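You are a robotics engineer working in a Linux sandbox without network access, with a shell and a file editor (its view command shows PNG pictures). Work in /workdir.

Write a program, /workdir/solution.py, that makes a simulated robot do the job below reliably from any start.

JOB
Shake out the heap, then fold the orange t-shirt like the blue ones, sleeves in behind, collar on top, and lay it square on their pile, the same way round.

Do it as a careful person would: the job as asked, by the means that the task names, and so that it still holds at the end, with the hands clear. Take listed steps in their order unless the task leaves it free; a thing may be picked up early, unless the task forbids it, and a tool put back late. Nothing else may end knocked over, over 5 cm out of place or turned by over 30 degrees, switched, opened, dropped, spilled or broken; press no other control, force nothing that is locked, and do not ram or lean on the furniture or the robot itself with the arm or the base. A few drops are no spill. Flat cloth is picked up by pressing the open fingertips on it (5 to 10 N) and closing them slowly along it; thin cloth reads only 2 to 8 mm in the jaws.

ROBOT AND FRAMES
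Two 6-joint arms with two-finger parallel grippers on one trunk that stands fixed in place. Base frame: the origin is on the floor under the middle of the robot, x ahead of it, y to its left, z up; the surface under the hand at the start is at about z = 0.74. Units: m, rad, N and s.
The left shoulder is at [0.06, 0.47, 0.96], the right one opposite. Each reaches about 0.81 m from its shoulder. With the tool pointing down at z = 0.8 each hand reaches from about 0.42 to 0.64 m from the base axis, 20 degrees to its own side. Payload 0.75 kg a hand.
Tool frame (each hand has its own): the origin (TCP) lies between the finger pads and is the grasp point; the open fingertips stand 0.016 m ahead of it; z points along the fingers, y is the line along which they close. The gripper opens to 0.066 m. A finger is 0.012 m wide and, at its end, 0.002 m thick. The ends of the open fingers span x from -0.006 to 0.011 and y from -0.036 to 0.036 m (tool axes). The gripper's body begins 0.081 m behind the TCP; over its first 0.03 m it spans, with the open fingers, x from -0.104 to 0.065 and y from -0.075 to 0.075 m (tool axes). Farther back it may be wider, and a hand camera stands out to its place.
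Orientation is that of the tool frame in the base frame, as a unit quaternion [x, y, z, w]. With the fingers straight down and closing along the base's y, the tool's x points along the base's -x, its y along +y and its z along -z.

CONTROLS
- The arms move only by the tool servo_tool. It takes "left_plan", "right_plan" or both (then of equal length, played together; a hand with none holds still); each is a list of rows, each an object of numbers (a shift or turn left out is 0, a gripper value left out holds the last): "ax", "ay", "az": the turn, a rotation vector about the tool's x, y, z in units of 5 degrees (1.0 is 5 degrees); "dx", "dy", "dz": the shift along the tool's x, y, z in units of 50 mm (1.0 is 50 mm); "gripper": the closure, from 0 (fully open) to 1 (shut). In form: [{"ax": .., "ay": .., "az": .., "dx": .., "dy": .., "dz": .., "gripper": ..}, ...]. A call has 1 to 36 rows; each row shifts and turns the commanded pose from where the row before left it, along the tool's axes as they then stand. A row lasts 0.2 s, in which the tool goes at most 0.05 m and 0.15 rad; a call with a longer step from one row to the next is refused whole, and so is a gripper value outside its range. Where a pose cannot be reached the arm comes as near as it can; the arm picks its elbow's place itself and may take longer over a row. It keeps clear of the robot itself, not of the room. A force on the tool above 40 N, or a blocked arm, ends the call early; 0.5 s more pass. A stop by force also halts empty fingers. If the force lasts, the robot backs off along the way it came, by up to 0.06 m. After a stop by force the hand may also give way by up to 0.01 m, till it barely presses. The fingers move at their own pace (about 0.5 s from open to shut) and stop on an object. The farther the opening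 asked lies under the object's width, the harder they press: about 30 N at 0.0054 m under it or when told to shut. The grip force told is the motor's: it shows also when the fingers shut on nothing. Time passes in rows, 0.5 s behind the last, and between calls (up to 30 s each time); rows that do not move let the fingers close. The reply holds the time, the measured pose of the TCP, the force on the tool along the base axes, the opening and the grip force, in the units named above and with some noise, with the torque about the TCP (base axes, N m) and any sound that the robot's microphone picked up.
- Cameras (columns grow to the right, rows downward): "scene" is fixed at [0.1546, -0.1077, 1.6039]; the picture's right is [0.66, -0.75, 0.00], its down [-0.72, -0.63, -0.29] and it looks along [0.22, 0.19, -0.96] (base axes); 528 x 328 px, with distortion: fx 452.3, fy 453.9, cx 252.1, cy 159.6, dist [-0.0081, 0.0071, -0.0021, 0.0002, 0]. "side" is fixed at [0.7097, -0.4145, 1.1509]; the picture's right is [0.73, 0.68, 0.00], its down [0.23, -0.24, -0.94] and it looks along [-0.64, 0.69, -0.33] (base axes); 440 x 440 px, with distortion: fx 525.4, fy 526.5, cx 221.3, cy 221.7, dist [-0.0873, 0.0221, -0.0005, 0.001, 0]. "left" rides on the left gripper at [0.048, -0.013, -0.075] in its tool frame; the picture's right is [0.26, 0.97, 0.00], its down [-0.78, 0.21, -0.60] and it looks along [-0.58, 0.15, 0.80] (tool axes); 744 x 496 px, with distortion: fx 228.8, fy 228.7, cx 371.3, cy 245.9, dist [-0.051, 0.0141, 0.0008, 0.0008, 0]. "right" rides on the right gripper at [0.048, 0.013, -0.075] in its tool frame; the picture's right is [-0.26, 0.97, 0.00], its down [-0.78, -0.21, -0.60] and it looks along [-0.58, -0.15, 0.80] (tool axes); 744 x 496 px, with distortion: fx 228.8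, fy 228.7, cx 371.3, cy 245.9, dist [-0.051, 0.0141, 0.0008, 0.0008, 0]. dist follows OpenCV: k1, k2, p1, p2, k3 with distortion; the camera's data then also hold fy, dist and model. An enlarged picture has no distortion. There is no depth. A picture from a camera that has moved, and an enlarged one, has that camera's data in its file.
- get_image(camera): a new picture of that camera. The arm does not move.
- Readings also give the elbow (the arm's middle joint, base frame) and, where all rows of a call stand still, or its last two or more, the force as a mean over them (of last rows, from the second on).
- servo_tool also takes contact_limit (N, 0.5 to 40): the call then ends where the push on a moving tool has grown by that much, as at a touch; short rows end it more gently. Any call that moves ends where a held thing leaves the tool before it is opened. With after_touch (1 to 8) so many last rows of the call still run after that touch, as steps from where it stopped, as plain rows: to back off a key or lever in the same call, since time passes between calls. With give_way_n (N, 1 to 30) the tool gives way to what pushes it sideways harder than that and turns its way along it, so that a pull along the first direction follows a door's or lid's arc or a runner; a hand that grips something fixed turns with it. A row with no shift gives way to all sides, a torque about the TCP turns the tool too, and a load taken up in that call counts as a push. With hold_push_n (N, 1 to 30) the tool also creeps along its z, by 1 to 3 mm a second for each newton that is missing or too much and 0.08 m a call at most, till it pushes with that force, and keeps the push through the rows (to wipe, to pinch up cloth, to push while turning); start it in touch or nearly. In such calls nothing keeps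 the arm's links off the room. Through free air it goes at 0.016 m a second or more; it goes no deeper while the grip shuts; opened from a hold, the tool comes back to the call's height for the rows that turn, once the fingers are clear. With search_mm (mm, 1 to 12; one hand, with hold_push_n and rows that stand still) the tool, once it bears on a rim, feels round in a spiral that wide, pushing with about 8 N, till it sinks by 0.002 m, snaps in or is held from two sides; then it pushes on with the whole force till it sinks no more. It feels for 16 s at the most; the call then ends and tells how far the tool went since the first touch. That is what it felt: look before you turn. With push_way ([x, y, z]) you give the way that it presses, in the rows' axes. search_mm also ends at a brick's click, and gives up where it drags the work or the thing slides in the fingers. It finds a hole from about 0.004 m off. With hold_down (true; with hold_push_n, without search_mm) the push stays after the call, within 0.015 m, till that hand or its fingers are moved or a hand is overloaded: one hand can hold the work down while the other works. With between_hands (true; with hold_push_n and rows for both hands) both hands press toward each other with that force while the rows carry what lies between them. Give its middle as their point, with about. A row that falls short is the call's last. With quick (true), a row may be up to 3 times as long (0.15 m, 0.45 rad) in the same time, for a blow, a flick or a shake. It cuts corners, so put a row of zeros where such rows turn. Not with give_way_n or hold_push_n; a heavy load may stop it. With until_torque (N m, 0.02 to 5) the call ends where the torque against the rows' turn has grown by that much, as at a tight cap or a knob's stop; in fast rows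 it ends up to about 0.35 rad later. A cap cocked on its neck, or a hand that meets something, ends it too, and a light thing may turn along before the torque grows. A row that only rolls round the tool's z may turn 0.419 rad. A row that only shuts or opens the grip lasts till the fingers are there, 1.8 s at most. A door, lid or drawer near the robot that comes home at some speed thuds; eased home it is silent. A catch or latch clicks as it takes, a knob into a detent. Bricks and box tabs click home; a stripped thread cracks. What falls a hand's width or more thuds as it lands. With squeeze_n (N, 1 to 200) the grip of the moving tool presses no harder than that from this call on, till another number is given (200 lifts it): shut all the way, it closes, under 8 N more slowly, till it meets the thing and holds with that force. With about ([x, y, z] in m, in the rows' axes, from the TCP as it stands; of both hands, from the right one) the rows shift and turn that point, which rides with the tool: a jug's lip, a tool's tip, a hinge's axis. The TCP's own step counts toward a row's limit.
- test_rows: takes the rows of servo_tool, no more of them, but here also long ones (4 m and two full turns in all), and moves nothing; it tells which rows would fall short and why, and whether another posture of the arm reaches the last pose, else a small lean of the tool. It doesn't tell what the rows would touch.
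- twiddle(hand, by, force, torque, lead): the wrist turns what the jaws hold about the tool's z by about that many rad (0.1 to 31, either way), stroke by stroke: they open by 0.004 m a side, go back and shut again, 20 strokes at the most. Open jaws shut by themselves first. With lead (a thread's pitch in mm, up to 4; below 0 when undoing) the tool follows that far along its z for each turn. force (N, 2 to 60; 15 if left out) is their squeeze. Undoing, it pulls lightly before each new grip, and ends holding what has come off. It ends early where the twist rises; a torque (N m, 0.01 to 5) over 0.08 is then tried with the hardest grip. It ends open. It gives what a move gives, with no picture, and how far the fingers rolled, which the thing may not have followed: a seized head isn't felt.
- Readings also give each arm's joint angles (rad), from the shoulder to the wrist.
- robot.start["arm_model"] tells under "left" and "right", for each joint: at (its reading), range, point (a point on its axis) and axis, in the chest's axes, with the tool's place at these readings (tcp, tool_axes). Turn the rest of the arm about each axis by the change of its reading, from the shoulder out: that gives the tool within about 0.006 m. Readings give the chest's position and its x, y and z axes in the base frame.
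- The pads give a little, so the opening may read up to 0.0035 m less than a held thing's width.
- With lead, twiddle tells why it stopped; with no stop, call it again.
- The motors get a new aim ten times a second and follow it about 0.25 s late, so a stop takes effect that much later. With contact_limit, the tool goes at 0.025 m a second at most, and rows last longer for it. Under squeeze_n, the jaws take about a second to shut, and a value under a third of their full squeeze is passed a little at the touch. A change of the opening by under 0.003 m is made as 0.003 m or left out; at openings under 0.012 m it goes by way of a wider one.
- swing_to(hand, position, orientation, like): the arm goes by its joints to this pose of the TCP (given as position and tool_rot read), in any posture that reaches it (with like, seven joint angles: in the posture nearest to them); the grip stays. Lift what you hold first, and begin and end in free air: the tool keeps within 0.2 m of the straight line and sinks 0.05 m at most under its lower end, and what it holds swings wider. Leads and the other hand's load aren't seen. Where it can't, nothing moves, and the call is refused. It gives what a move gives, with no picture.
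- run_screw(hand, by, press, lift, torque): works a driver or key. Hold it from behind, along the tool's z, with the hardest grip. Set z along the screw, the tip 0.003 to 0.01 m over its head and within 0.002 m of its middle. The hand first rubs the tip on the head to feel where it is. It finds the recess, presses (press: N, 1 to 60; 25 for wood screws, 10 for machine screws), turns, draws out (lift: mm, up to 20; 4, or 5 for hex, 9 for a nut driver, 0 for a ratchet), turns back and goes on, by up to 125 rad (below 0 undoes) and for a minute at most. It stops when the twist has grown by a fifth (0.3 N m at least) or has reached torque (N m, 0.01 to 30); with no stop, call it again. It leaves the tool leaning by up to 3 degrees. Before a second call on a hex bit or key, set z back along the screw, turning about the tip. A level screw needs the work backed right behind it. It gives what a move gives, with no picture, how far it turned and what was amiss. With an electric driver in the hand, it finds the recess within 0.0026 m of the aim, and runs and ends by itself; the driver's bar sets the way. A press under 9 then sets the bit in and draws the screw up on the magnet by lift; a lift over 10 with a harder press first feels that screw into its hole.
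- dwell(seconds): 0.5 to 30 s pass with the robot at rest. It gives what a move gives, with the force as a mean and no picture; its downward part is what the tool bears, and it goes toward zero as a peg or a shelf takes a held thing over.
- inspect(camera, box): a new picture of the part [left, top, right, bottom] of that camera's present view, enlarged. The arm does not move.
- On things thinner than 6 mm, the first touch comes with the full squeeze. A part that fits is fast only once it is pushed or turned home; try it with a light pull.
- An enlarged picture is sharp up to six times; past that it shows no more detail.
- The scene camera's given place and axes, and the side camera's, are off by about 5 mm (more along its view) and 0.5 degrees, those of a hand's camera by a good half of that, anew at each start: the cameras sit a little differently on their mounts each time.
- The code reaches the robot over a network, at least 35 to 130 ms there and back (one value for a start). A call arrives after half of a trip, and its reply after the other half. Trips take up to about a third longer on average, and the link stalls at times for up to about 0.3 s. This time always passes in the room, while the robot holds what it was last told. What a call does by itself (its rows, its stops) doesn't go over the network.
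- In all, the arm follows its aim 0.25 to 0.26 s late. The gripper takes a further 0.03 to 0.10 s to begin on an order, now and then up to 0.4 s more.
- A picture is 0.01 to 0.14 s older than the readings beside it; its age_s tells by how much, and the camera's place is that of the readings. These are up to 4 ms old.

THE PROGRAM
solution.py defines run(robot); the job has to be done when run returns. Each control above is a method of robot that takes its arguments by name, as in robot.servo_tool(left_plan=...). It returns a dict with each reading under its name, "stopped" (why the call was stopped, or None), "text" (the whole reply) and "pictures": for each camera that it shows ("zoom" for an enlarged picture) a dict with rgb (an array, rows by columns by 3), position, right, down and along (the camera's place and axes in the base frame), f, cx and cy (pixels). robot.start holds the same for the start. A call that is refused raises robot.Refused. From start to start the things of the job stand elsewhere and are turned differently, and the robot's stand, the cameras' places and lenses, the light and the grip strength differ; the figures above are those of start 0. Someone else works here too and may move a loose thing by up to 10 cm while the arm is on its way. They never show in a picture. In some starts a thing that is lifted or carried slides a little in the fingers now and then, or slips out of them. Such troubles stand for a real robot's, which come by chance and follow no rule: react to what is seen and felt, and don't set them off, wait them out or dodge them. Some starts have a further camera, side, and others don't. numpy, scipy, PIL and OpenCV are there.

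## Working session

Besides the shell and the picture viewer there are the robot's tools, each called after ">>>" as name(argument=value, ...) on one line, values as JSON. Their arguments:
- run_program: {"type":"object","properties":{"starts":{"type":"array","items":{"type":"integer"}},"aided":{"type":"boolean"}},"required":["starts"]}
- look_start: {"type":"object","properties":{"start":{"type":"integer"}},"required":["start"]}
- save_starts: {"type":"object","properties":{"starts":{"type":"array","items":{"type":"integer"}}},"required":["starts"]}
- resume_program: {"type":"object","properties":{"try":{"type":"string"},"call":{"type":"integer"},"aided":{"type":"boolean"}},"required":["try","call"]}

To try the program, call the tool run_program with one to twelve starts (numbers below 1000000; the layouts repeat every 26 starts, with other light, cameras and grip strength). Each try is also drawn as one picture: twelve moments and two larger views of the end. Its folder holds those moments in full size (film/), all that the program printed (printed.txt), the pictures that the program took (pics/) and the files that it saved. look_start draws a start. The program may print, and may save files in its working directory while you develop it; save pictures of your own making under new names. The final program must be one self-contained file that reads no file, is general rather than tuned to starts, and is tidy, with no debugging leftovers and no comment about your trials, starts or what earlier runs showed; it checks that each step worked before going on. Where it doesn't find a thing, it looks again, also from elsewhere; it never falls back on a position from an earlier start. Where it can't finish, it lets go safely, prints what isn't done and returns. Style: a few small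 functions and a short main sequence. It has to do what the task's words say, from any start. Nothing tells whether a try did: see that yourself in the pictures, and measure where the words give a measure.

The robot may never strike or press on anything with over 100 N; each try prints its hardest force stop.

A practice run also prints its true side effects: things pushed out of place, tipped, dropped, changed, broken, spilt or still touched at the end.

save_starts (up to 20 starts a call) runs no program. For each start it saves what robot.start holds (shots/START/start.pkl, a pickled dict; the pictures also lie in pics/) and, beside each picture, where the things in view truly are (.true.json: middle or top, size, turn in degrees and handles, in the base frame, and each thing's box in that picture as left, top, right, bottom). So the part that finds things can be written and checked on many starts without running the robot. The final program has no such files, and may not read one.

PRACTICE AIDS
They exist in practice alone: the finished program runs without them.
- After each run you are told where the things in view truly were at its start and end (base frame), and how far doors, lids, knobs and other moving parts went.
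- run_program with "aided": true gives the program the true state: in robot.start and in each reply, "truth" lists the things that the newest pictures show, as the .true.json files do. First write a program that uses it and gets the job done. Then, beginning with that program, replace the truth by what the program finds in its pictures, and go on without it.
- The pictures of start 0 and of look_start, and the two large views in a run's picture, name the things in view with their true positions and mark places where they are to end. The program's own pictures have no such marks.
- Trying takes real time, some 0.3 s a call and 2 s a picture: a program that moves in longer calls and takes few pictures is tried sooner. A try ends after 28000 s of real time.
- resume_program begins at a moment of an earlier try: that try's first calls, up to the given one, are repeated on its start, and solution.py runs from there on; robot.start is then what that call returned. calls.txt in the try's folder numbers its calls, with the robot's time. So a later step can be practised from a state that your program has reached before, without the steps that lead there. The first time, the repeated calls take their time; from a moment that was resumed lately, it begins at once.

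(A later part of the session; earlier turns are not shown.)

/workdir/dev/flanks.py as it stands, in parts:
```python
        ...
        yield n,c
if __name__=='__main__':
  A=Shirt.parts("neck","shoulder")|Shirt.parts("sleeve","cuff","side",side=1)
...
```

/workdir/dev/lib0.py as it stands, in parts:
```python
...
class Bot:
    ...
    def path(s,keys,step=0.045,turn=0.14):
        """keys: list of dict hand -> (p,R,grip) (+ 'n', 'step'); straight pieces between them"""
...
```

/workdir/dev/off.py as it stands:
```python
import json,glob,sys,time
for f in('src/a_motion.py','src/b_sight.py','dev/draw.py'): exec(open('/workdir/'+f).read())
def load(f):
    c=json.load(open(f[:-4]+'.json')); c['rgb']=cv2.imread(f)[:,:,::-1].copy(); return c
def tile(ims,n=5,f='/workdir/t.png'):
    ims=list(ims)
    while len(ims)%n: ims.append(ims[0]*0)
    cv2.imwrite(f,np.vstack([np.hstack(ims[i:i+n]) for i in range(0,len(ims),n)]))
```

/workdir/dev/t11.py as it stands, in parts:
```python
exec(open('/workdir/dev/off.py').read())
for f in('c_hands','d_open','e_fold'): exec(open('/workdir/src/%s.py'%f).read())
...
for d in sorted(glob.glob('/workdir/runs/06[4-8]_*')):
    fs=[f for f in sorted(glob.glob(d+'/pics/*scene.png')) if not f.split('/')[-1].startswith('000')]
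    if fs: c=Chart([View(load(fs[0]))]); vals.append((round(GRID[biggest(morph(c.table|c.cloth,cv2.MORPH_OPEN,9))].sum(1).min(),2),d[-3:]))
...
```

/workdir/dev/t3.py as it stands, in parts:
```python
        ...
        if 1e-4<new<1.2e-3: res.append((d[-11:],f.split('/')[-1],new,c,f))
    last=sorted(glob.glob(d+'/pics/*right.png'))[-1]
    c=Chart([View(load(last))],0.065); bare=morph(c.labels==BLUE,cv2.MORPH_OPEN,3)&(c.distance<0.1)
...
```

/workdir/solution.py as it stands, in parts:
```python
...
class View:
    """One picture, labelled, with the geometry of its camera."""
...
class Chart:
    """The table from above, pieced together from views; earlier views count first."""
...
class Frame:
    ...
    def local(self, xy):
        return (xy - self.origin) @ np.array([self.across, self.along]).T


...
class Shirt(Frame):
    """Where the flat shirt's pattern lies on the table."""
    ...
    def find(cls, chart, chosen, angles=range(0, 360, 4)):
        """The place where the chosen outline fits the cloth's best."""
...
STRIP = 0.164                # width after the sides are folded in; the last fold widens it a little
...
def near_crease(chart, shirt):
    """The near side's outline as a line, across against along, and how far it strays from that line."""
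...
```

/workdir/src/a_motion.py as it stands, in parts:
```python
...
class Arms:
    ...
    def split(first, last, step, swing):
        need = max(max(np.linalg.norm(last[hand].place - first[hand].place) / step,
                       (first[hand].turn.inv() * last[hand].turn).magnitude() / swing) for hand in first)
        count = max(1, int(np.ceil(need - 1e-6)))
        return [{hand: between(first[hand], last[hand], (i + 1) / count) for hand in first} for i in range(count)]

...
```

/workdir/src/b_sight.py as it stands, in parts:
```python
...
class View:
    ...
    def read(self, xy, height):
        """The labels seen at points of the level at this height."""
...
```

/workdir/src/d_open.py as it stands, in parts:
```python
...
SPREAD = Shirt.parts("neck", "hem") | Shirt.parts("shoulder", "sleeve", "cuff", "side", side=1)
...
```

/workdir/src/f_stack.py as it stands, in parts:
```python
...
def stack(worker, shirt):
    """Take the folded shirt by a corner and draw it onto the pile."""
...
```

View /workdir/t.png

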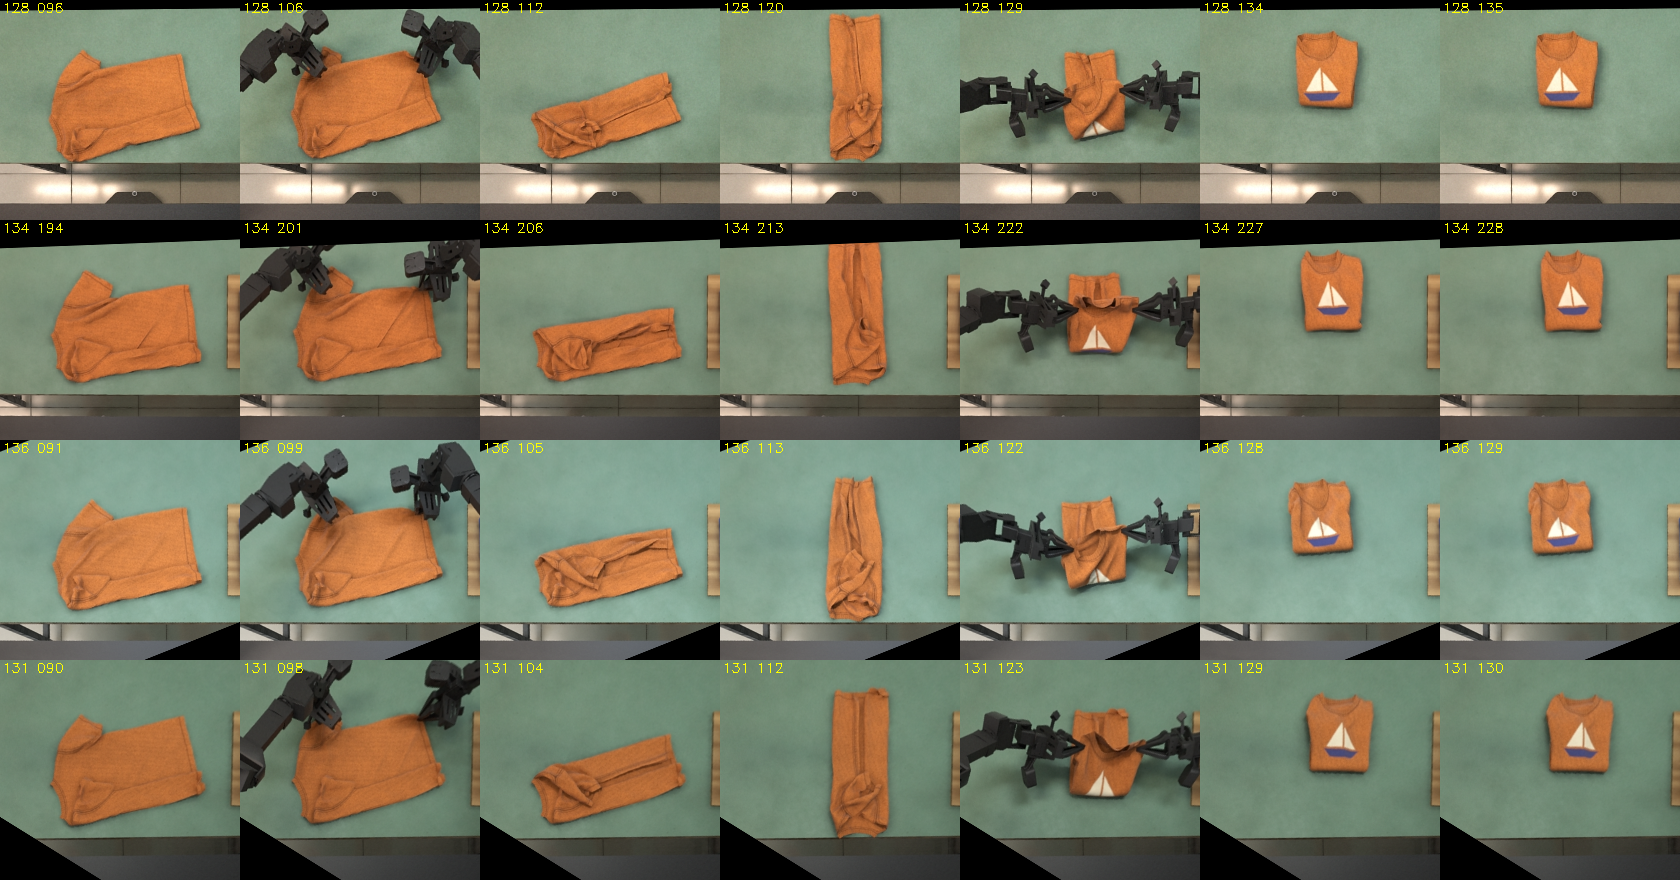

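```bash
cd /workdir && cat > /tmp/c.py <<'E'
import sys,glob,json,cv2,numpy as np
sys.path.insert(0,'/workdir')
from solution import *
import solution as S
def load(f):
    c=json.load(open(f[:-4]+'.json')); c['rgb']=cv2.imread(f)[:,:,::-1].copy(); return c
for d in sorted(glob.glob('/workdir/runs/069_start*')+glob.glob('/workdir/runs/071_start*')):
    fs=sorted(glob.glob(d+'/pics/*scene.png'))
    for f in fs[-7:-6]:
        try:
            ch=Chart([View(load(f))]); sh=Shirt.find(ch,SPREAD,range(88,120,4)); cr,st=near_crease(ch,sh)
            ac,al=sh.local(ch.outline).T
            rows=[ac[(np.abs(al-a)<0.01)&(ac<0)].min(initial=0)+STRIP/2 for a in (0.05,0.15,0.25,0.30,0.34,0.37)]
            print(d[-8:],f[-13:-10],'crease',(cr([0.03,0.36])+STRIP/2).round(3),'stray %.3f'%st,np.round(rows,3),'ang %.0f'%np.degrees(sh.angle))
        except Exception as e: print(d[-8:],f[-13:-10],repr(e))
E
timeout 200 python /tmp/c.py; grep -v '#dev$' src/d_open.py
```

```text
start114 103 crease [-0.003 -0.008] stray 0.004 [-0.005 -0.008 -0.006 -0.009 -0.012 -0.01 ] ang 103
start115 090 crease [-0.014 -0.005] stray 0.004 [-0.015 -0.013 -0.008 -0.007 -0.008 -0.008] ang 103
start116 105 Trouble("the shirt's near side is not in sight")
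start117 088 crease [-0.008  0.02 ] stray 0.004 [-0.009  0.002  0.01   0.013  0.015  0.016] ang 107
start118 092 crease [0.006 0.003] stray 0.004 [ 0.002  0.003  0.005  0.002 -0.001 -0.002] ang 103
start119 089 crease [-0.005 -0.013] stray 0.005 [-0.008 -0.009 -0.009 -0.012 -0.016 -0.017] ang 104
start120 090 crease [-0.011 -0.021] stray 0.005 [-0.013 -0.015 -0.018 -0.02  -0.025 -0.025] ang 106
start122 092 crease [ 0.011 -0.003] stray 0.005 [ 0.01   0.004  0.002 -0.002 -0.005 -0.001] ang 93
start123 256 crease [-0.01  -0.002] stray 0.005 [-0.009 -0.012 -0.005 -0.004 -0.005 -0.006] ang 98
start124 091 crease [-0.005 -0.011] stray 0.005 [-0.006 -0.008 -0.009 -0.011 -0.015 -0.016] ang 101
start125 093 crease [-0.007 -0.007] stray 0.005 [-0.01  -0.006 -0.007 -0.008 -0.013 -0.012] ang 104
start126 090 crease [-0.008 -0.008] stray 0.003 [-0.009 -0.01  -0.009 -0.009 -0.01  -0.003] ang 100
start127 507 crease [-0.108 -0.007] stray 0.047 [-0.093 -0.087 -0.047 -0.022 -0.007  0.007] ang 131
start128 096 crease [-0.003 -0.013] stray 0.008 [-0.008 -0.007 -0.011 -0.014 -0.017  0.082] ang 104
start129 087 crease [-0.005 -0.008] stray 0.006 [-0.008 -0.007 -0.006 -0.009 -0.012 -0.013] ang 100
start130 230 crease [-0.009 -0.008] stray 0.006 [-0.008 -0.011 -0.008 -0.01  -0.012 -0.014] ang 96
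start131 090 crease [-0.012 -0.007] stray 0.004 [-0.011 -0.013 -0.008 -0.01  -0.011 -0.01 ] ang 104
start132 097 crease [-0.003 -0.002] stray 0.004 [-0.006 -0.004 -0.003 -0.004 -0.005 -0.005] ang 94
start133 090 crease [-0.019 -0.003] stray 0.005 [-0.022 -0.015 -0.009 -0.007 -0.007 -0.008] ang 107
start134 194 crease [-0.001 -0.01 ] stray 0.006 [-0.005 -0.006 -0.006 -0.01  -0.015 -0.015] ang 97
start135 104 crease [ 0.008 -0.018] stray 0.004 [ 0.005 -0.003 -0.011 -0.014 -0.017 -0.019] ang 93
start136 091 crease [-0.004 -0.008] stray 0.004 [-0.006 -0.008 -0.005 -0.008 -0.012 -0.012] ang 101


# ---------------------------------------------------------------- opening the shirt

FLANK = Shirt.parts("neck", "shoulder") | Shirt.parts("sleeve", "cuff", "side", side=1)
SPREAD = Shirt.parts("neck", "hem") | Shirt.parts("shoulder", "sleeve", "cuff", "side", side=1)
HEM_CORNER = Shirt.parts("hem", "side") & (Shirt.POINTS[:, 0] > -0.05) & (Shirt.POINTS[:, 1] < 0.2)
SLANT = 0.5                  # the hanging cloth is trailed this far ahead for each step aside
TRAILS = (((-0.08, 0.57), (0.14, 0.32), (0.26, 0.24)),      # the hand's way (aside, height) for cloth that hangs long
          ((-0.12, 0.36), (0.04, 0.19), (0.19, 0.14)))      # and for cloth that hangs short


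def handy_tip(chart, hand, *ways):
    """The grasp of the cloth's farthest tip in the first of these directions that the hand reaches well, or None."""
    for way in map(unit, ways):
        turn, awkwardness = pinching(hand, chart.tip(way), way)
        if awkwardness < 0.9:
            return Grasp(chart.tip(way), way, turn)
    return None


def take_tip(worker, hand, way):
    """Pinch the cloth's farthest tip in this direction, or else one on the hand's own side."""
    own = np.array([0.0, SIDE[hand]])
    for leeway in (0.045, 0.07, 0.1):
        worker.retire([hand])
        chart = worker.glance() if worker.arms.holds(OTHER[hand]) else worker.survey()
        grasp = handy_tip(chart, hand, way, own + X[:2], own, own - X[:2]) or grasp_at(hand, chart.tip(-X[:2]), -X[:2])
        try:
            return worker.pinch({hand: grasp}, inset=0.014, leeway=leeway)
        except Trouble:
            worker.let_go([hand])
    raise Trouble(f"the {hand} hand gets no hold of the shirt")


def bring_over(worker, hand):
    """Lift what a hand holds and lay it down in the middle of the table, with the held part toward the other hand."""
    worker.rise([hand], 0.1)
    worker.move({hand: Aim(at(worker.arms.aim[hand].place, 0.36))},
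                *[{hand: Aim(at([worker.near_edge + 0.13, y * SIDE[hand]], height), down(-0.8 * SIDE[hand]))}
                  for y, height in ((0.2, 0.5), (-0.1, 0.05))])
    worker.let_go([hand])
    worker.retire()


def hang_out(worker, hand):
    """Lift the cloth clear, shake it and trail it aside on the table; gives the way in which its far corner points."""
    def place(y, height):
        return at([worker.near_edge + 0.14 + SLANT * y, y * SIDE[hand]], height)

    def leg(y, height, yaw):
        return {hand: Aim(place(y, height), leaning(outward, min(1.0, 0.2 + 2.5 * height)) * down(yaw))}
    outward, way = place(0, 0) - shoulder(hand), unit([-SLANT, -SIDE[hand]])
    worker.rise([hand], 0.1)
    for *trail, end in TRAILS:
        worker.move({hand: Aim(place(0.0, 0.62) + 0.03 * SIDE[hand] * Y, leaning(outward, 1.2) * down(heading(outward)))})
        worker.shake([hand])
        worker.move(*[leg(*point, heading(outward)) for point in trail], leg(*end, heading(outward) / 2), step=0.035)
        worker.check([hand])
        chart = worker.glance()
        if chart.area() > 0.005 and handy_tip(chart, OTHER[hand], way, -SIDE[hand] * Y[:2]):
            break
    return way


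def first_hold(chart):
    """The hands that take the cloth in turn, so that the right one gets a corner of the hem, and the way to the first tip."""
    if chart.area() < OPEN:
        return ["left", "right", "left"], Y[:2]
    shirt = Shirt.find(chart, HEM_CORNER, range(72, 164, 4))
    if shirt.match(chart, HEM_CORNER) > 0.9:
        return ["right", "left"], shirt.way([1, -1])
    return ["left", "right", "left"], unit([2, 1])


def take_far_corners(worker):
    """Let the cloth hang from each hand in turn while the other takes its lowest corner."""
    chart = worker.survey()
    hands, way = first_hold(chart)
    if not handy_tip(chart, hands[0], way, SIDE[hands[0]] * Y[:2]):
        take_tip(worker, hands[1], way)
        bring_over(worker, hands[1])
        way = SIDE[hands[0]] * Y[:2]
    take_tip(worker, hands[0], way)
    for hand in hands[:-1]:
        if worker.arms.holds(OTHER[hand]):
            worker.let_go([OTHER[hand]])
            worker.retire([OTHER[hand]])
        take_tip(worker, OTHER[hand], hang_out(worker, hand))
    worker.rise(hands[-1:], 0.1)


def shake_out(worker, _):
    """Shake the shirt, stretch it between two far corners and lay it down; the right hand keeps its corner."""
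    def both(x, height):
        middle = worker.near_edge - 0.15
        return {hand: Aim(at([x, middle + SIDE[hand] * width / 2], height), down(-0.6 * SIDE[hand])) for hand in HANDS}
    take_far_corners(worker)
    width = min(0.40, worker.arms.gap())
    worker.move(both(0.50, 0.44))
    width = worker.stretch(0.58) - 0.01
    worker.move(both(0.64, 0.38), both(0.57, 0.26), both(worker.near_edge + 0.06, 0.04))
    worker.let_go(["left"], 0.3)


def sleeve_grasp(chart, shirt, best, out):
    """The left hand's grasp of the far sleeve's edge at this point, or as much nearer the shoulder as its reach asks."""
    for point in np.linspace(best, shirt.point(HALF_OUTLINE[5]), 6):
        spot = point + brink(chart.covers, point, out, 0.06)
        if pinching("left", spot, out, 50)[0] is not None:
            break
    return grasp_at("left", spot, out, 50)


def take_flank(worker):
    """Get the far sleeve into the left hand and the hem's corner of the same side into the right.

    Gives how much farther from the shirt's middle the left hand holds it than the right.
    """
    holding = worker.arms.holds("right")
    chart = worker.survey(["left"] if holding else HANDS)
    shirt = Shirt.find(chart, FLANK, range(36, 128, 4))
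    up, off, corner = shirt.way(unit([1, 2])), shirt.way(unit([1, -1])), shirt.point(HALF_OUTLINE[1])
    kept = holding and np.linalg.norm(worker.arms.tips("right")[:2] - corner) < 0.075
    expect(shirt.match(chart, FLANK) > (0.45 if kept else 0.6) and shirt.match(chart, Shirt.parts("sleeve", side=1)) > 0.35
           and shirt.angle > 0.6, "the shirt has not fallen open")
    if holding and not kept:
        worker.move({"right": Aim(at([worker.near_edge + 0.07, -0.2], 0.04))}, step=0.03)
        raise Trouble("the right hand has not got the hem's corner")
    grasps = {"left": sleeve_grasp(chart, shirt, shirt.point([0.20, 0.347]), up)}
    if not kept:
        grasps["right"] = grasp_at("right", chart.tip(off, corner), off)
    worker.pinch(grasps)
    worker.rise(HANDS, 0.08)
    return shirt.local(grasps["left"].spot)[0] - HALF_OUTLINE[1, 0]


def spread(worker, overhang):
    """Shake the shirt by its flank and lay it on its face across the table, keeping hold of it; gives where it lies."""
    bed = Frame([max(0.49, worker.near_edge + 0.215), -0.225], np.radians(100))
    expected, far = Shirt(bed.point([-0.025, -0.006]), bed.angle + 0.07), min(0.26, 0.745 - bed.origin[0])

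    def both(across, height, hanging=1.0):
        lead = {"left": overhang, "right": 0.0}
        return {hand: Aim(at(bed.point([across - lead[hand] * (1 - hanging), 0.175 + SIDE[hand] * width / 2]),
                             height + lead[hand] * hanging), down(bed.angle - np.pi / 2 - 0.3 * SIDE[hand])) for hand in HANDS}
    width = 0.28
    worker.move(both(0.0, 0.45))
    width = worker.stretch(0.42) - 0.02
    for _ in range(3):
        worker.move(both(0.0, 0.45))
        worker.shake(HANDS, 0.05)
        worker.move(both(far, 0.45), step=0.04)
        worker.move(both(far - 0.035, 0.37), both(far - 0.12, 0.225), both(0.0, 0.10, 0.5), both(-0.08, 0.045, 0),
                    both(-0.14, 0.025, 0), step=0.04)
        worker.check(HANDS)
        chart = worker.glance()
        if chart.shows_print():
            break
        if chart.sees(expected.point(Shirt.POINTS[SPREAD])).mean() < 0.5:
            return expected
        shirt = Shirt.find(chart, SPREAD, range(96, 110, 4))
        if shirt.match(chart, SPREAD, 0.025) > 0.55 and not shirt.sleeve_tucked(chart, 0.213):
            return shirt
    raise Trouble("the shirt does not lie flat on its face")
```

```bash
cd /workdir && cat > /tmp/m2.py <<'E'
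exec(open('/workdir/dev/off.py').read())
tiles=[]
for d in sorted(glob.glob('/workdir/runs/069_start*')):
    f=sorted(glob.glob(d+'/pics/*right.png'))[-1]
    im=cv2.imread(f)
    hsv=cv2.cvtColor(im,cv2.COLOR_BGR2HSV)
    m=((hsv[...,0]<16)&(hsv[...,1]>130)&(hsv[...,2]>90)).astype(np.uint8)
    n,l,st,c=cv2.connectedComponentsWithStats(m); k=1+st[1:,4].argmax(); cx,cy=c[k].astype(int)
    crop=cv2.copyMakeBorder(im,120,120,120,120,0)[cy:cy+240,cx:cx+240]
    crop=cv2.resize(crop,(330,330),interpolation=cv2.INTER_CUBIC); cv2.putText(crop,d[-3:],(2,14),0,.5,(0,255,255)); tiles.append(crop)
tile(tiles,4)
E
python /tmp/m2.py
```

```text
(no output)
```

View /workdir/t.png

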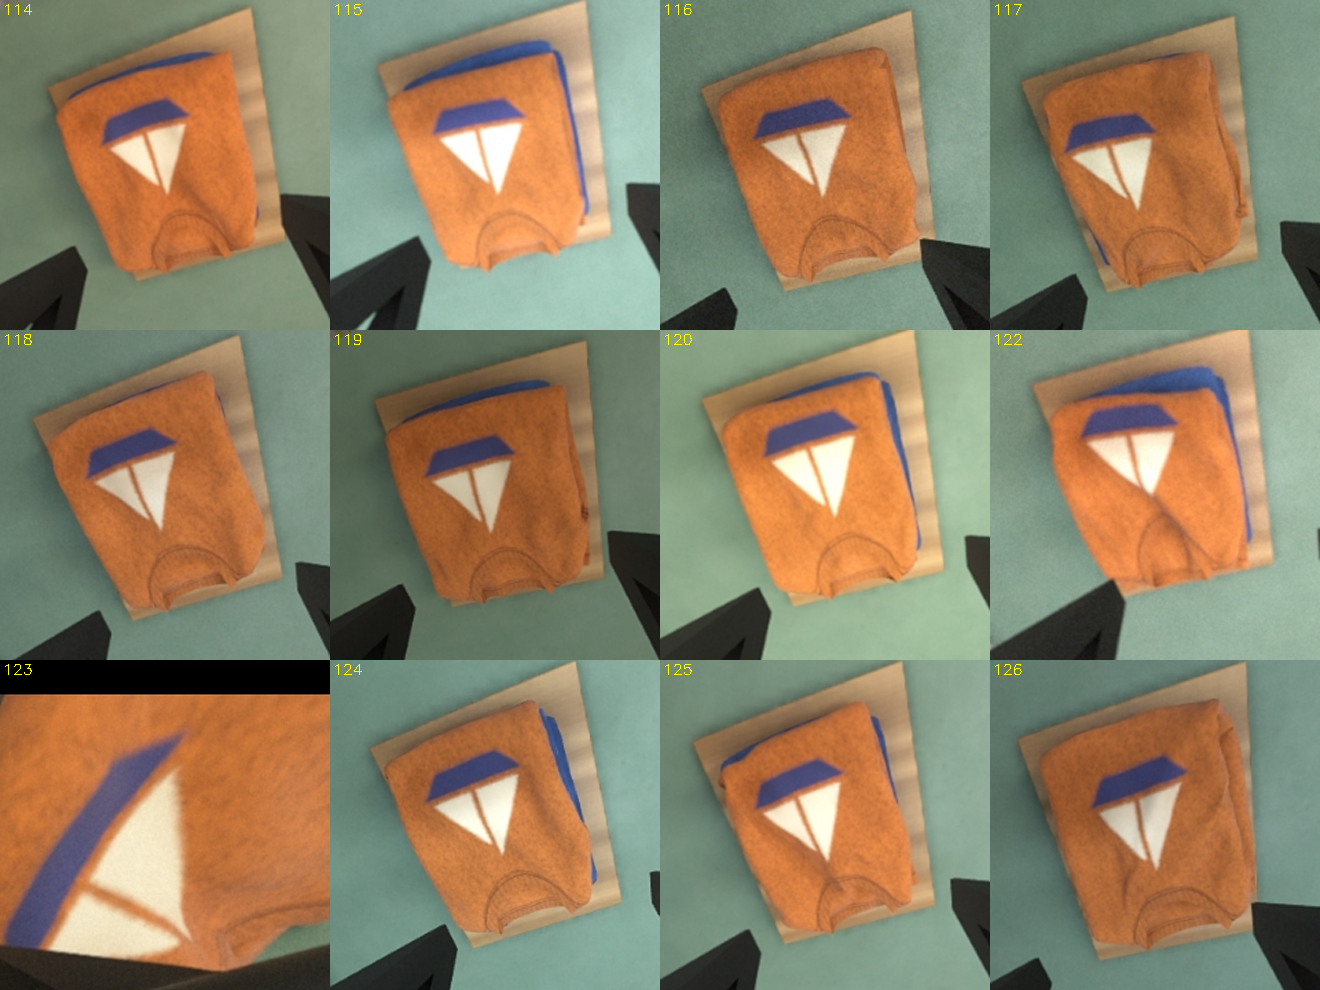

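```bash
cd /workdir && cat > /tmp/z.py <<'E'
exec(open('/workdir/dev/off.py').read())
def top(f,x0,x1,y0,y1,r,h=0.745):
    p=load(f); v=View(p)
    xs=np.arange(x1,x0,-r); ys=np.arange(y1,y0,-r)
    P=np.stack(np.broadcast_arrays(xs[:,None],ys[None,:],np.full((1,1),h)),-1)
    q=(P-v.place)@v.axes.T; px=(q[...,:2]/q[...,2:]*v.lens.diagonal()[:2]+v.lens[:2,2]).astype('f4')
    im=cv2.remap(p['rgb'][:,:,::-1].copy(),px[...,0],px[...,1],cv2.INTER_CUBIC)
    cv2.putText(im,f.split('/')[-3][-3:]+' '+f.split('/')[-1][:3],(2,12),0,.45,(0,255,255)); return im
if __name__=='__main__':
    ims=[]
    for k in (-4,-3,-2):
        for s in (128,136,134,129,133,135):
            fs=sorted(glob.glob(f'/workdir/runs/071_start{s}/pics/*scene.png'))
            ims.append(top(fs[k],0.24,0.72,-0.24,0.14,0.0014))
    tile(ims,6)
E
python /tmp/z.py; grep -v '#dev$' src/c_hands.py; sed -n 85,112p runs/071_start130/calls.txt | cut -c1-200
```

```text
# ---------------------------------------------------------------- working

# A point of the cloth's edge, the way out of the cloth there, the hand's turn and the height that the cloth lies at.
Grasp = namedtuple("Grasp", "spot out turn level", defaults=(0.0,))


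def look_out(hand):
    """The pose from which a hand's camera overlooks the table without hiding it from the scene camera."""
    turn = leaning(-SIDE[hand] * Y, 0.38) * down(-SIDE[hand] * np.pi / 2)
    return Aim(np.array([0.44, 0.36 * SIDE[hand], 1.15]), turn, 0.0)


def grasp_at(hand, spot, out, most_turn=80):
    turn, _ = pinching(hand, spot, out, most_turn)
    expect(turn is not None, f"the {hand} hand cannot get at {np.round(spot, 2)}")
    return Grasp(np.array(spot), unit(out), turn)


def from_aside(inward, tilt):
    """Fingers tilted from straight down toward a level way, one above the other, with the camera on the robot's side."""
    return leaning(inward, np.radians(tilt)) * down((heading(inward) % np.pi) - np.pi / 2)


def lower_tip(turn, closure):
    """From the tool point to the end of the lower finger."""
    jaws = turn.apply(Y)
    return TIPS * turn.apply(Z) - np.sign(jaws[2]) * (HALF_JAW * (1 - closure) + 0.001) * jaws


class Worker:
    """The robot's skills: looking at the table, taking cloth and letting it go."""

    def __init__(self, robot):
        self.robot = robot
        self.arms = Arms(robot)
        self.move = self.arms.move
        self.camera_turn = {hand: np.zeros(3) for hand in HANDS}
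        self.wrist_errors = np.zeros(3)
        self.near_edge = None
        self.pile = None

    def view(self, camera):
        return View(self.robot.get_image(camera=camera)["pictures"][camera])

    def retire(self, hands=HANDS):
        """Take these hands up and aside."""
        away = [hand for hand in hands if np.linalg.norm(self.arms.aim[hand].place - look_out(hand).place) > 0.005]
        if away:
            lift = {hand: Aim(at(self.arms.aim[hand].place, max(0.16, self.arms.aim[hand].place[2] - TABLE))) for hand in away}
            self.move(lift, {hand: look_out(hand) for hand in away}, step=0.09, quick=True)

    def rise(self, hands, height):
        self.move({hand: Aim(self.arms.aim[hand].place + height * Z) for hand in hands})

    def glance(self):
        return Chart([self.view("scene")])

    def survey(self, hands=HANDS, height=0.004):
        """A chart of the table; the hands' cameras add what the scene camera misses of the cloth."""
        self.retire(hands)
        views = [self.view("scene")]
        chart = Chart(views)
        for hand in sorted(hands, key=lambda hand: -SIDE[hand] * chart.blind_side()):
            if chart.blind_side() or chart.area() < 0.005:
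                view = self.view(hand)
                turn = register(view, chart, self.camera_turn[hand])
                if Chart([*views, view.turned(turn)]).area() > OPEN:
                    self.camera_turn[hand] = turn
                views.append(view.turned(self.camera_turn[hand]))
                chart = Chart(views)
        return Chart(views, height)

    def edge_shift(self, hand, grasp, leeway):
        """From the expected point of the cloth's edge to where the hand's own camera sees it."""
        view = self.view(hand)
        return brink(lambda xy: view.read(xy, grasp.level + 0.004) == ORANGE, grasp.spot, grasp.out, leeway)

    def pinch(self, grasps, inset=0.011, grip=0.4, depth=0.009, leeway=0.045):
        """Press the open fingertips on the cloth's edge and close them along it."""
        place, way = {}, {}
        for hand, grasp in grasps.items():
            way[hand] = grasp.turn.apply(Z)
            slant = np.abs(grasp.turn.apply([X, Y])[:, 2]) @ [0.008, 1.4 * HALF_JAW * (1 - grip)]
            place[hand] = at(grasp.spot - inset * grasp.out, grasp.level + slant) - TIPS * way[hand]
        self.move({hand: Aim(place[hand] - 0.07 * way[hand] + 0.06 * Z, grasps[hand].turn, grip) for hand in grasps},
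                  step=0.09, quick=True)
        self.move({hand: Aim(place[hand] - 0.045 * way[hand]) for hand in grasps}, step=0.03)
        idle = {hand: self.arms.push(hand) for hand in grasps}
        for hand, grasp in grasps.items():
            lag = self.lag(hand)
            place[hand] += flat(self.edge_shift(hand, grasp, leeway)) - flat(lag) - max(0, lag[2] - 0.005) * Z
        self.move({hand: Aim(place[hand] - 0.04 * way[hand]) for hand in grasps},
                  {hand: Aim(place[hand] - depth * Z) for hand in grasps}, step=0.02)
        for hand in grasps:
            place[hand] += 0.0003 * max(-5, self.arms.push(hand) - idle[hand] - 9) * Z
        try:
            self.move(*[{hand: Aim(place[hand] - (depth - 0.001 * i) * Z, None, grip + (1 - grip) * i / 5) for hand in grasps}
                        for i in range(1, 6)])
        except Trouble:
            self.move({hand: Aim(grip=1.0) for hand in grasps})
        self.check(grasps)

    def lag(self, hand):
        """From the commanded place to the measured one."""
        return self.arms.pose(hand).place - self.arms.aim[hand].place

    def slip_out(self, ways):
        """Open tilted jaws, with the lower finger kept still, and draw them out along these level ways."""
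        held = {hand: self.arms.aim[hand] for hand in ways}
        opened = [{hand: Aim(aim.place + lower_tip(aim.turn, 1) - lower_tip(aim.turn, closure), None, closure)
                   for hand, aim in held.items()} for closure in (0.8, 0.6, 0.6)]
        self.move(*opened, {hand: Aim(aim.place + 0.055 * flat(ways[hand])) for hand, aim in opened[-1].items()}, step=0.02)
        self.rise(ways, 0.08)

    def check(self, hands):
        for hand in hands:
            if not self.arms.holds(hand):
                raise Trouble(f"the {hand} hand holds no cloth")

    def let_go(self, hands, grip=0.5):
        """Open the jaws and draw the fingers back."""
        self.move({hand: Aim(grip=grip) for hand in hands})
        self.move({hand: Aim(self.arms.aim[hand].place + 0.05 * Z - 0.04 * self.arms.aim[hand].turn.apply(Z))
                   for hand in hands}, step=0.03)

    def brush_off(self, ways):
        """Open the jaws and leave along these level ways, which lays the held edge flat."""
        self.move({hand: Aim(grip=0.6) for hand in ways})
        places = {hand: self.arms.aim[hand].place for hand in ways}
        self.move(*[{hand: Aim(places[hand] + ahead * flat(ways[hand]) + height * Z) for hand in ways}
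                    for ahead, height in ((0.005, 0.012), (0.03, 0.022), (0.04, 0.08))], step=0.025)

    def release(self):
        """Lower what the hands hold to the table and let go of it."""
        held = [hand for hand in HANDS if self.arms.holds(hand)]
        if any(self.arms.tips(hand)[2] > TABLE + 0.15 for hand in held):
            self.move(*[{hand: Aim(at([self.near_edge + ahead, 0.12 * SIDE[hand]], height), down(-0.6 * SIDE[hand])) for hand in held}
                        for ahead, height in ((0.1, 0.35), (0.25, 0.5), (0.17, 0.1))])
        low = [hand for hand in HANDS if self.arms.tips(hand)[2] < TABLE + 0.25]
        if low:
            self.let_go(low, 0.0)
        self.retire()

    def slide(self, start, goal, spots):
        """Press each hand's open fingertips on its spot of the cloth and slide the cloth from one frame to another."""
        shares = np.linspace(0, 1, 10)
        angles = start.angle + shares * (goal.angle - start.angle)
        frames = [Frame(start.origin + share * (goal.origin - start.origin), angle) for share, angle in zip(shares, angles)]
        lags = self.sweep({hand: [frame.point(spot) for frame in frames] for hand, spot in spots.items()}, angles)
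        self.move({hand: Aim(self.arms.aim[hand].place - flat(self.lag(hand) - lags[hand])) for hand in spots})
        self.lift_off(spots)

    def sweep(self, points, angles):
        """Press open fingertips on the cloth and move them through these points; gives their lags at the first."""
        turns = {hand: pressing(hand, points[hand], angles) for hand in points}

        def leg(i, height):
            return {hand: tips_at(points[hand][i], height, turns[hand][i])._replace(grip=0.0) for hand in points}
        self.move(leg(0, 0.12), step=0.09, quick=True)
        self.move(leg(0, 0.04), leg(0, -0.004), step=0.025)
        lags = {hand: self.lag(hand) for hand in points}
        self.move(*[leg(i, -0.004) for i in range(1, len(angles))], step=0.025)
        return lags

    def lift_off(self, hands):
        self.move({hand: Aim(self.arms.pose(hand).place + 0.07 * Z) for hand in hands})

    def stretch(self, widest, step=0.026):
        """Draw the hands apart till the cloth between them is taut; gives their distance then."""
        places = {hand: self.arms.aim[hand].place for hand in HANDS}
        middle, line = sum(places.values()) / 2, places["left"] - places["right"]
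        for width in np.arange(np.linalg.norm(line) + step, widest, step):
            self.move({hand: Aim(middle + SIDE[hand] * width / 2 * unit(line)) for hand in HANDS})
            if width - self.arms.gap() > 0.02:
                break
        self.check(HANDS)
        return self.arms.gap()

    def shake(self, hands, depth=0.11):
        top = {hand: Aim(self.arms.aim[hand].place) for hand in hands}
        low = {hand: Aim(top[hand].place - depth * Z) for hand in hands}
        self.move(*[low, low, top, top] * 2, step=0.14, quick=True)
        self.check(hands)
85 125.0 s get_image
86 125.2 s get_image
87 126.7 s servo_tool
88 128.3 s servo_tool
89 130.0 s servo_tool
90 131.2 s servo_tool
91 133.0 s servo_tool
92 133.1 s get_image
93 135.0 s servo_tool
94 136.2 s servo_tool
95 136.3 s get_image
96 136.5 s get_image
97 138.0 s servo_tool
98 145.1 s servo_tool
99 147.1 s servo_tool
100 148.3 s servo_tool
101 150.1 s servo_tool
102 150.2 s get_image
103 152.1 s servo_tool
104 153.3 s servo_tool
105 153.4 s get_image
106 153.6 s get_image
107 155.1 s servo_tool
108 157.3 s servo_tool
109 158.9 s servo_tool
110 160.1 s servo_tool
111 161.9 s servo_tool
112 162.0 s get_image
```

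View /workdir/t.png

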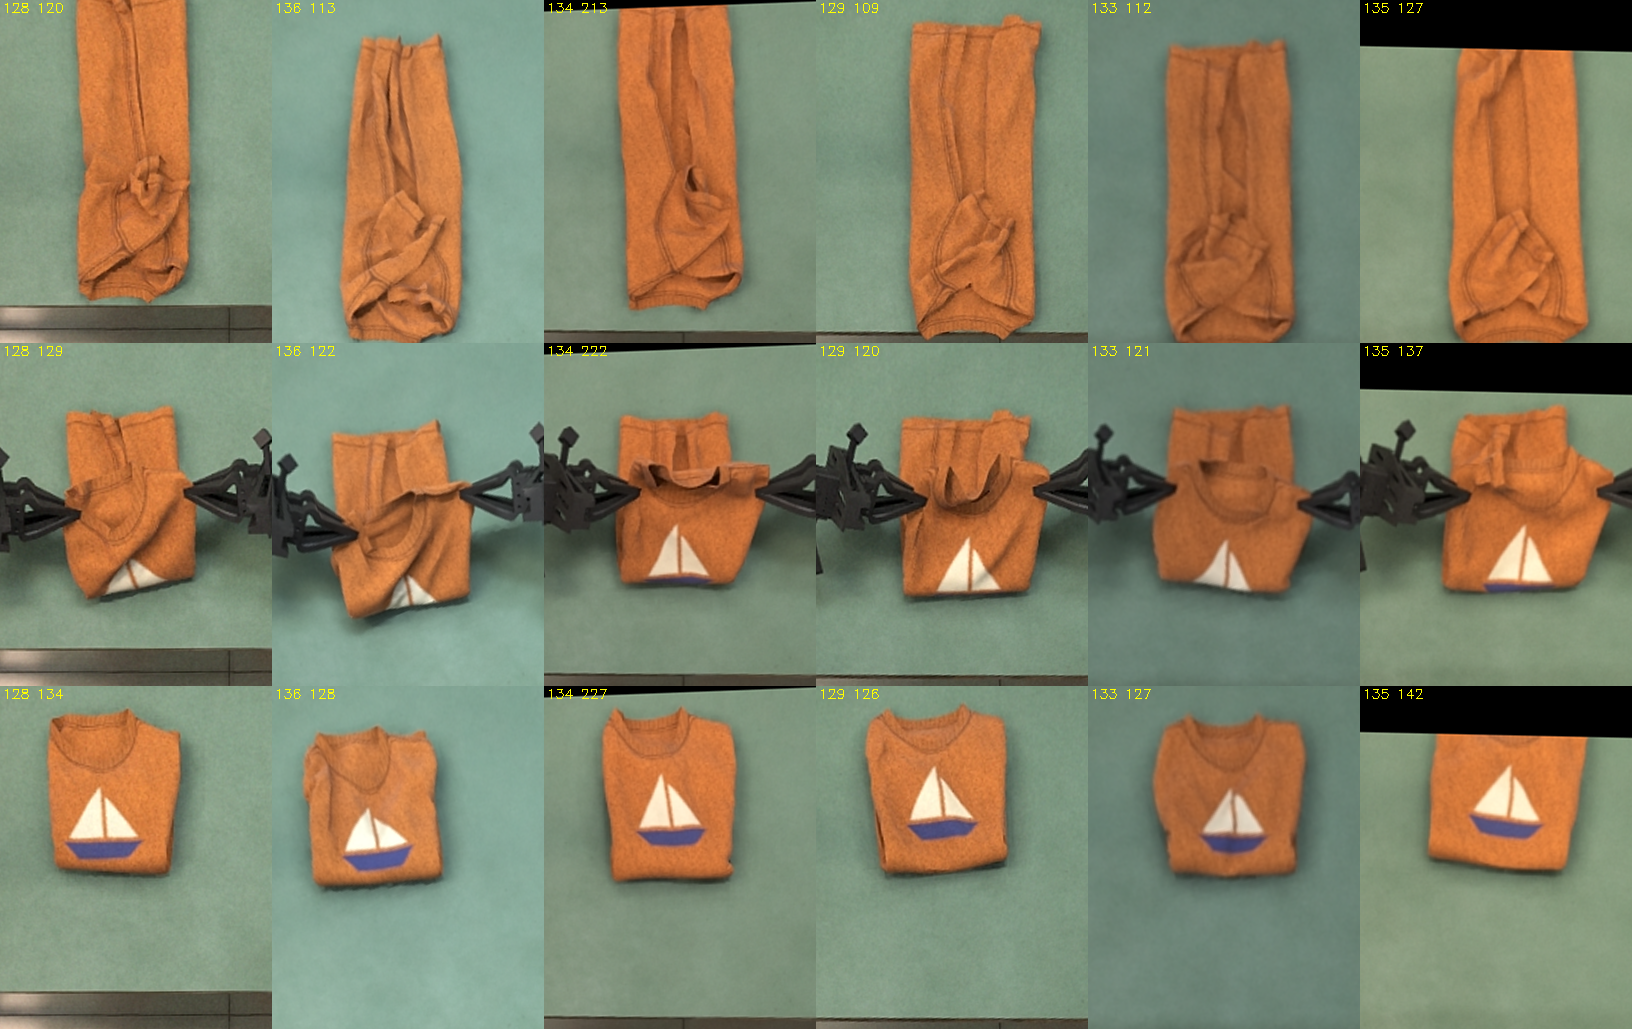

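```bash
cd /workdir && ls runs/071_start130/pics | grep png | sed -n 14,50p | tr '\n' ' '; echo; ls runs/071_start127/pics | grep png | sed -n 14,70p | tr '\n' ' '; echo; sed -n 70,175p runs/071_start127/calls.txt | tr '\n' ';' | cut -c1-3000; grep -n "def holds" -A8 src/a_motion.py; grep -n "def push" -A8 src/a_motion.py;  grep -n "def pinching" -A28 src/a_motion.py; grep -n "def brink" -A22 src/b_sight.py
```

```text
037_left.png 052_scene.png 053_left.png 056_left.png 072_scene.png 078_scene.png 085_scene.png 086_scene.png 089_left.png 090_right.png 097_scene.png 100_left.png 101_right.png 108_scene.png 111_left.png 112_right.png 119_scene.png 122_left.png 123_right.png 130_scene.png 133_left.png 134_right.png 141_scene.png 142_scene.png 145_right.png 153_scene.png 154_scene.png 157_left.png 175_scene.png 176_left.png 179_left.png 195_scene.png 199_scene.png 202_left.png 203_right.png 218_scene.png 223_scene.png 
037_left.png 055_scene.png 056_left.png 059_left.png 065_scene.png 066_left.png 067_right.png 070_left.png 071_right.png 089_scene.png 095_scene.png 102_scene.png 103_scene.png 106_left.png 107_right.png 114_scene.png 115_right.png 118_left.png 119_right.png 126_scene.png 127_right.png 130_left.png 131_right.png 138_scene.png 139_right.png 142_left.png 143_right.png 150_scene.png 151_right.png 154_left.png 155_right.png 162_scene.png 163_right.png 164_scene.png 165_right.png 168_left.png 177_scene.png 178_scene.png 181_right.png 192_scene.png 193_scene.png 196_left.png 211_scene.png 212_left.png 217_scene.png 220_left.png 221_right.png 234_scene.png 239_scene.png 245_scene.png 246_scene.png 247_scene.png 248_scene.png 251_left.png 259_scene.png 260_scene.png 263_right.png 
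70 92.1 s servo_tool;71 92.9 s servo_tool;72 94.5 s servo_tool;73 96.7 s servo_tool;74 99.5 s servo_tool;75 106.3 s servo_tool;76 106.4 s get_image;77 108.6 s servo_tool;78 110.9 s servo_tool;79 112.6 s servo_tool;80 114.2 s servo_tool;81 114.2 s get_image;82 115.8 s servo_tool;83 117.5 s servo_tool;84 118.5 s servo_tool;85 119.4 s servo_tool;86 121.0 s servo_tool;87 121.1 s get_image;88 121.3 s get_image;89 123.0 s servo_tool;90 124.1 s servo_tool;91 124.2 s get_image;92 124.3 s get_image;93 125.8 s servo_tool;94 132.8 s servo_tool;95 134.2 s servo_tool;96 135.4 s servo_tool;97 137.2 s servo_tool;98 137.2 s get_image;99 137.3 s get_image;100 139.1 s servo_tool;101 140.3 s servo_tool;102 140.3 s get_image;103 140.5 s get_image;104 141.9 s servo_tool;105 148.3 s servo_tool;106 150.5 s servo_tool;107 151.8 s servo_tool;108 153.5 s servo_tool;109 153.6 s get_image;110 153.7 s get_image;111 155.5 s servo_tool;112 156.7 s servo_tool;113 156.8 s get_image;114 156.9 s get_image;115 158.3 s servo_tool;116 160.4 s servo_tool;117 162.0 s servo_tool;118 163.3 s servo_tool;119 165.0 s servo_tool;120 165.1 s get_image;121 165.2 s get_image;122 167.1 s servo_tool;123 168.2 s servo_tool;124 168.3 s get_image;125 168.4 s get_image;126 169.9 s servo_tool;127 172.0 s servo_tool;128 173.6 s servo_tool;129 174.9 s servo_tool;130 176.9 s servo_tool;131 176.9 s get_image;132 177.0 s get_image;133 179.0 s servo_tool;134 180.2 s servo_tool;135 180.3 s get_image;136 180.4 s get_image;137 181.9 s servo_tool;138 183.7 s servo_tool;139 184.9 s servo_tool;140 186.1 s servo_tool;141 187.8 s servo_tool;142 187.9 s get_image;143 188.0 s get_image;144 188.3 s get_image;145 188.5 s get_image;146 190.3 s servo_tool;147 191.4 s servo_tool;148 191.5 s get_image;149 192.9 s servo_tool;150 204.5 s servo_tool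;151 205.7 s servo_tool;152 208.9 s servo_tool;153 211.7 s servo_tool;154 216.3 s servo_tool;155 216.4 s get_image;156 216.5 s get_image;157 218.3 s servo_tool;158 219.5 s servo_tool;159 219.5 s get_image;160 221.0 s servo_tool;161 223.8 s servo_tool;162 225.2 s servo_tool;163 226.3 s servo_tool;164 227.9 s servo_tool;165 229.0 s servo_tool;166 232.4 s servo_tool;167 235.5 s servo_tool;168 240.1 s servo_tool;169 240.1 s get_image;170 240.3 s get_image;171 242.1 s servo_tool;172 243.3 s servo_tool;173 243.3 s get_image;174 245.0 s servo_tool;175 246.8 s servo_tool;
181:    def holds(self, hand):
182-        return EMPTY < self.readings[hand + "_opening"] < 0.02
183-
184-    def push(self, hand):
185-        """How hard the hand presses down."""
186-        return self.readings[hand + "_ft_force"][2]
187-
188-    def gap(self):
189-        return np.linalg.norm(self.pose("left").place - self.pose("right").place)
184:    def push(self, hand):
185-        """How hard the hand presses down."""
186-        return self.readings[hand + "_ft_force"][2]
187-
188-    def gap(self):
189-        return np.linalg.norm(self.pose("left").place - self.pose("right").place)
190-
191-    def move(self, *legs, step=0.045, quick=False):
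192-        """Go through legs, each a dict of hand: Aim; what an Aim leaves out stays."""
112:def pinching(hand, xy, across, most_turn=80):
113-    """Orientation with both fingertips level at xy, closing as nearly along `across` as the arm can.
114-
115-    Returns it with its awkwardness (rad), or (None, inf).
116-    """
117-    outward = heading(at(xy) - shoulder(hand))
118-    yaw = (heading(across) - outward) % np.pi - np.pi / 2 + outward
119-    choices = sorted((abs(lean) + 1.3 * abs(more), lean, more)
120-                     for lean in range(0, 55, 3) for more in range(-most_turn, most_turn + 1, 10))
121-    for cost, lean, more in choices:
122-        way = yaw + np.radians(more)
123-        turn = leaning(toward(way), np.radians(lean)) * down(way)
124-        if all(room(hand, at(xy) - back * turn.apply(Z), turn) > 0.010 for back in (0.008, 0.07)):
125-            return turn, np.radians(cost)
126-    return None, np.inf
127-
128-
129-def pressing(hand, points, angles):
130-    """Orientations with level fingertips along a way, which turn by these angles and lean as little as they can."""
131-    outward = heading(at(points[-1]) - shoulder(hand))
132-    for lean in np.radians(range(24, 48, 3)):
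133-        for more in np.radians([30, 15, 45, 0, 60, -15, -30]):
134-            turns = [leaning(toward(yaw), lean) * down(yaw) for yaw in outward - SIDE[hand] * more + angles - angles[-1]]
135-            if all(room(hand, tips_at(point, 0, turn).place, turn) > 0.008 for point, turn in zip(points, turns)):
136-                return turns
137-    raise Trouble(f"the {hand} hand cannot slide the shirt there")
138-
139-
140-# ---------------------------------------------------------------- moving
42:def brink(covers, spot, out, leeway=0.045):
43-    """From a spot to the outermost point near it that the cloth covers."""
44-    cells = int(1000 * leeway)
45-    ahead, aside = np.mgrid[-cells:cells + 1, -2 * cells // 3:2 * cells // 3 + 1] / 1000
46-    shifts = ahead[..., None] * out + aside[..., None] * leftward(out)
47-    covered = morph(covers(spot + shifts), cv2.MORPH_OPEN, 7)
48-    best = np.unravel_index(np.argmax(np.where(covered, ahead - 0.7 * np.abs(aside), -1)), ahead.shape)
49-    if not covered[best] or ahead[best] > leeway - 0.005:
50-        raise Trouble("the cloth's edge is not where it was seen")
51-    return shifts[best]
52-
53-
54-def rim(inside, outside, reach=5):
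55-    """The border cells of one mask that lie next to another."""
56-    return inside & ~morph(inside, cv2.MORPH_ERODE, 3) & morph(outside, cv2.MORPH_DILATE, reach)
57-
58-
59-def sample(field, xy):
60-    """A field over the table's grid, read at points."""
61-    cells = ((np.asarray(xy) - CORNER) / CELL).reshape(-1, 2).T
62-    return map_coordinates(field.astype("f4"), cells, order=1, mode="nearest").reshape(np.shape(xy)[:-1])
63-
64-
```

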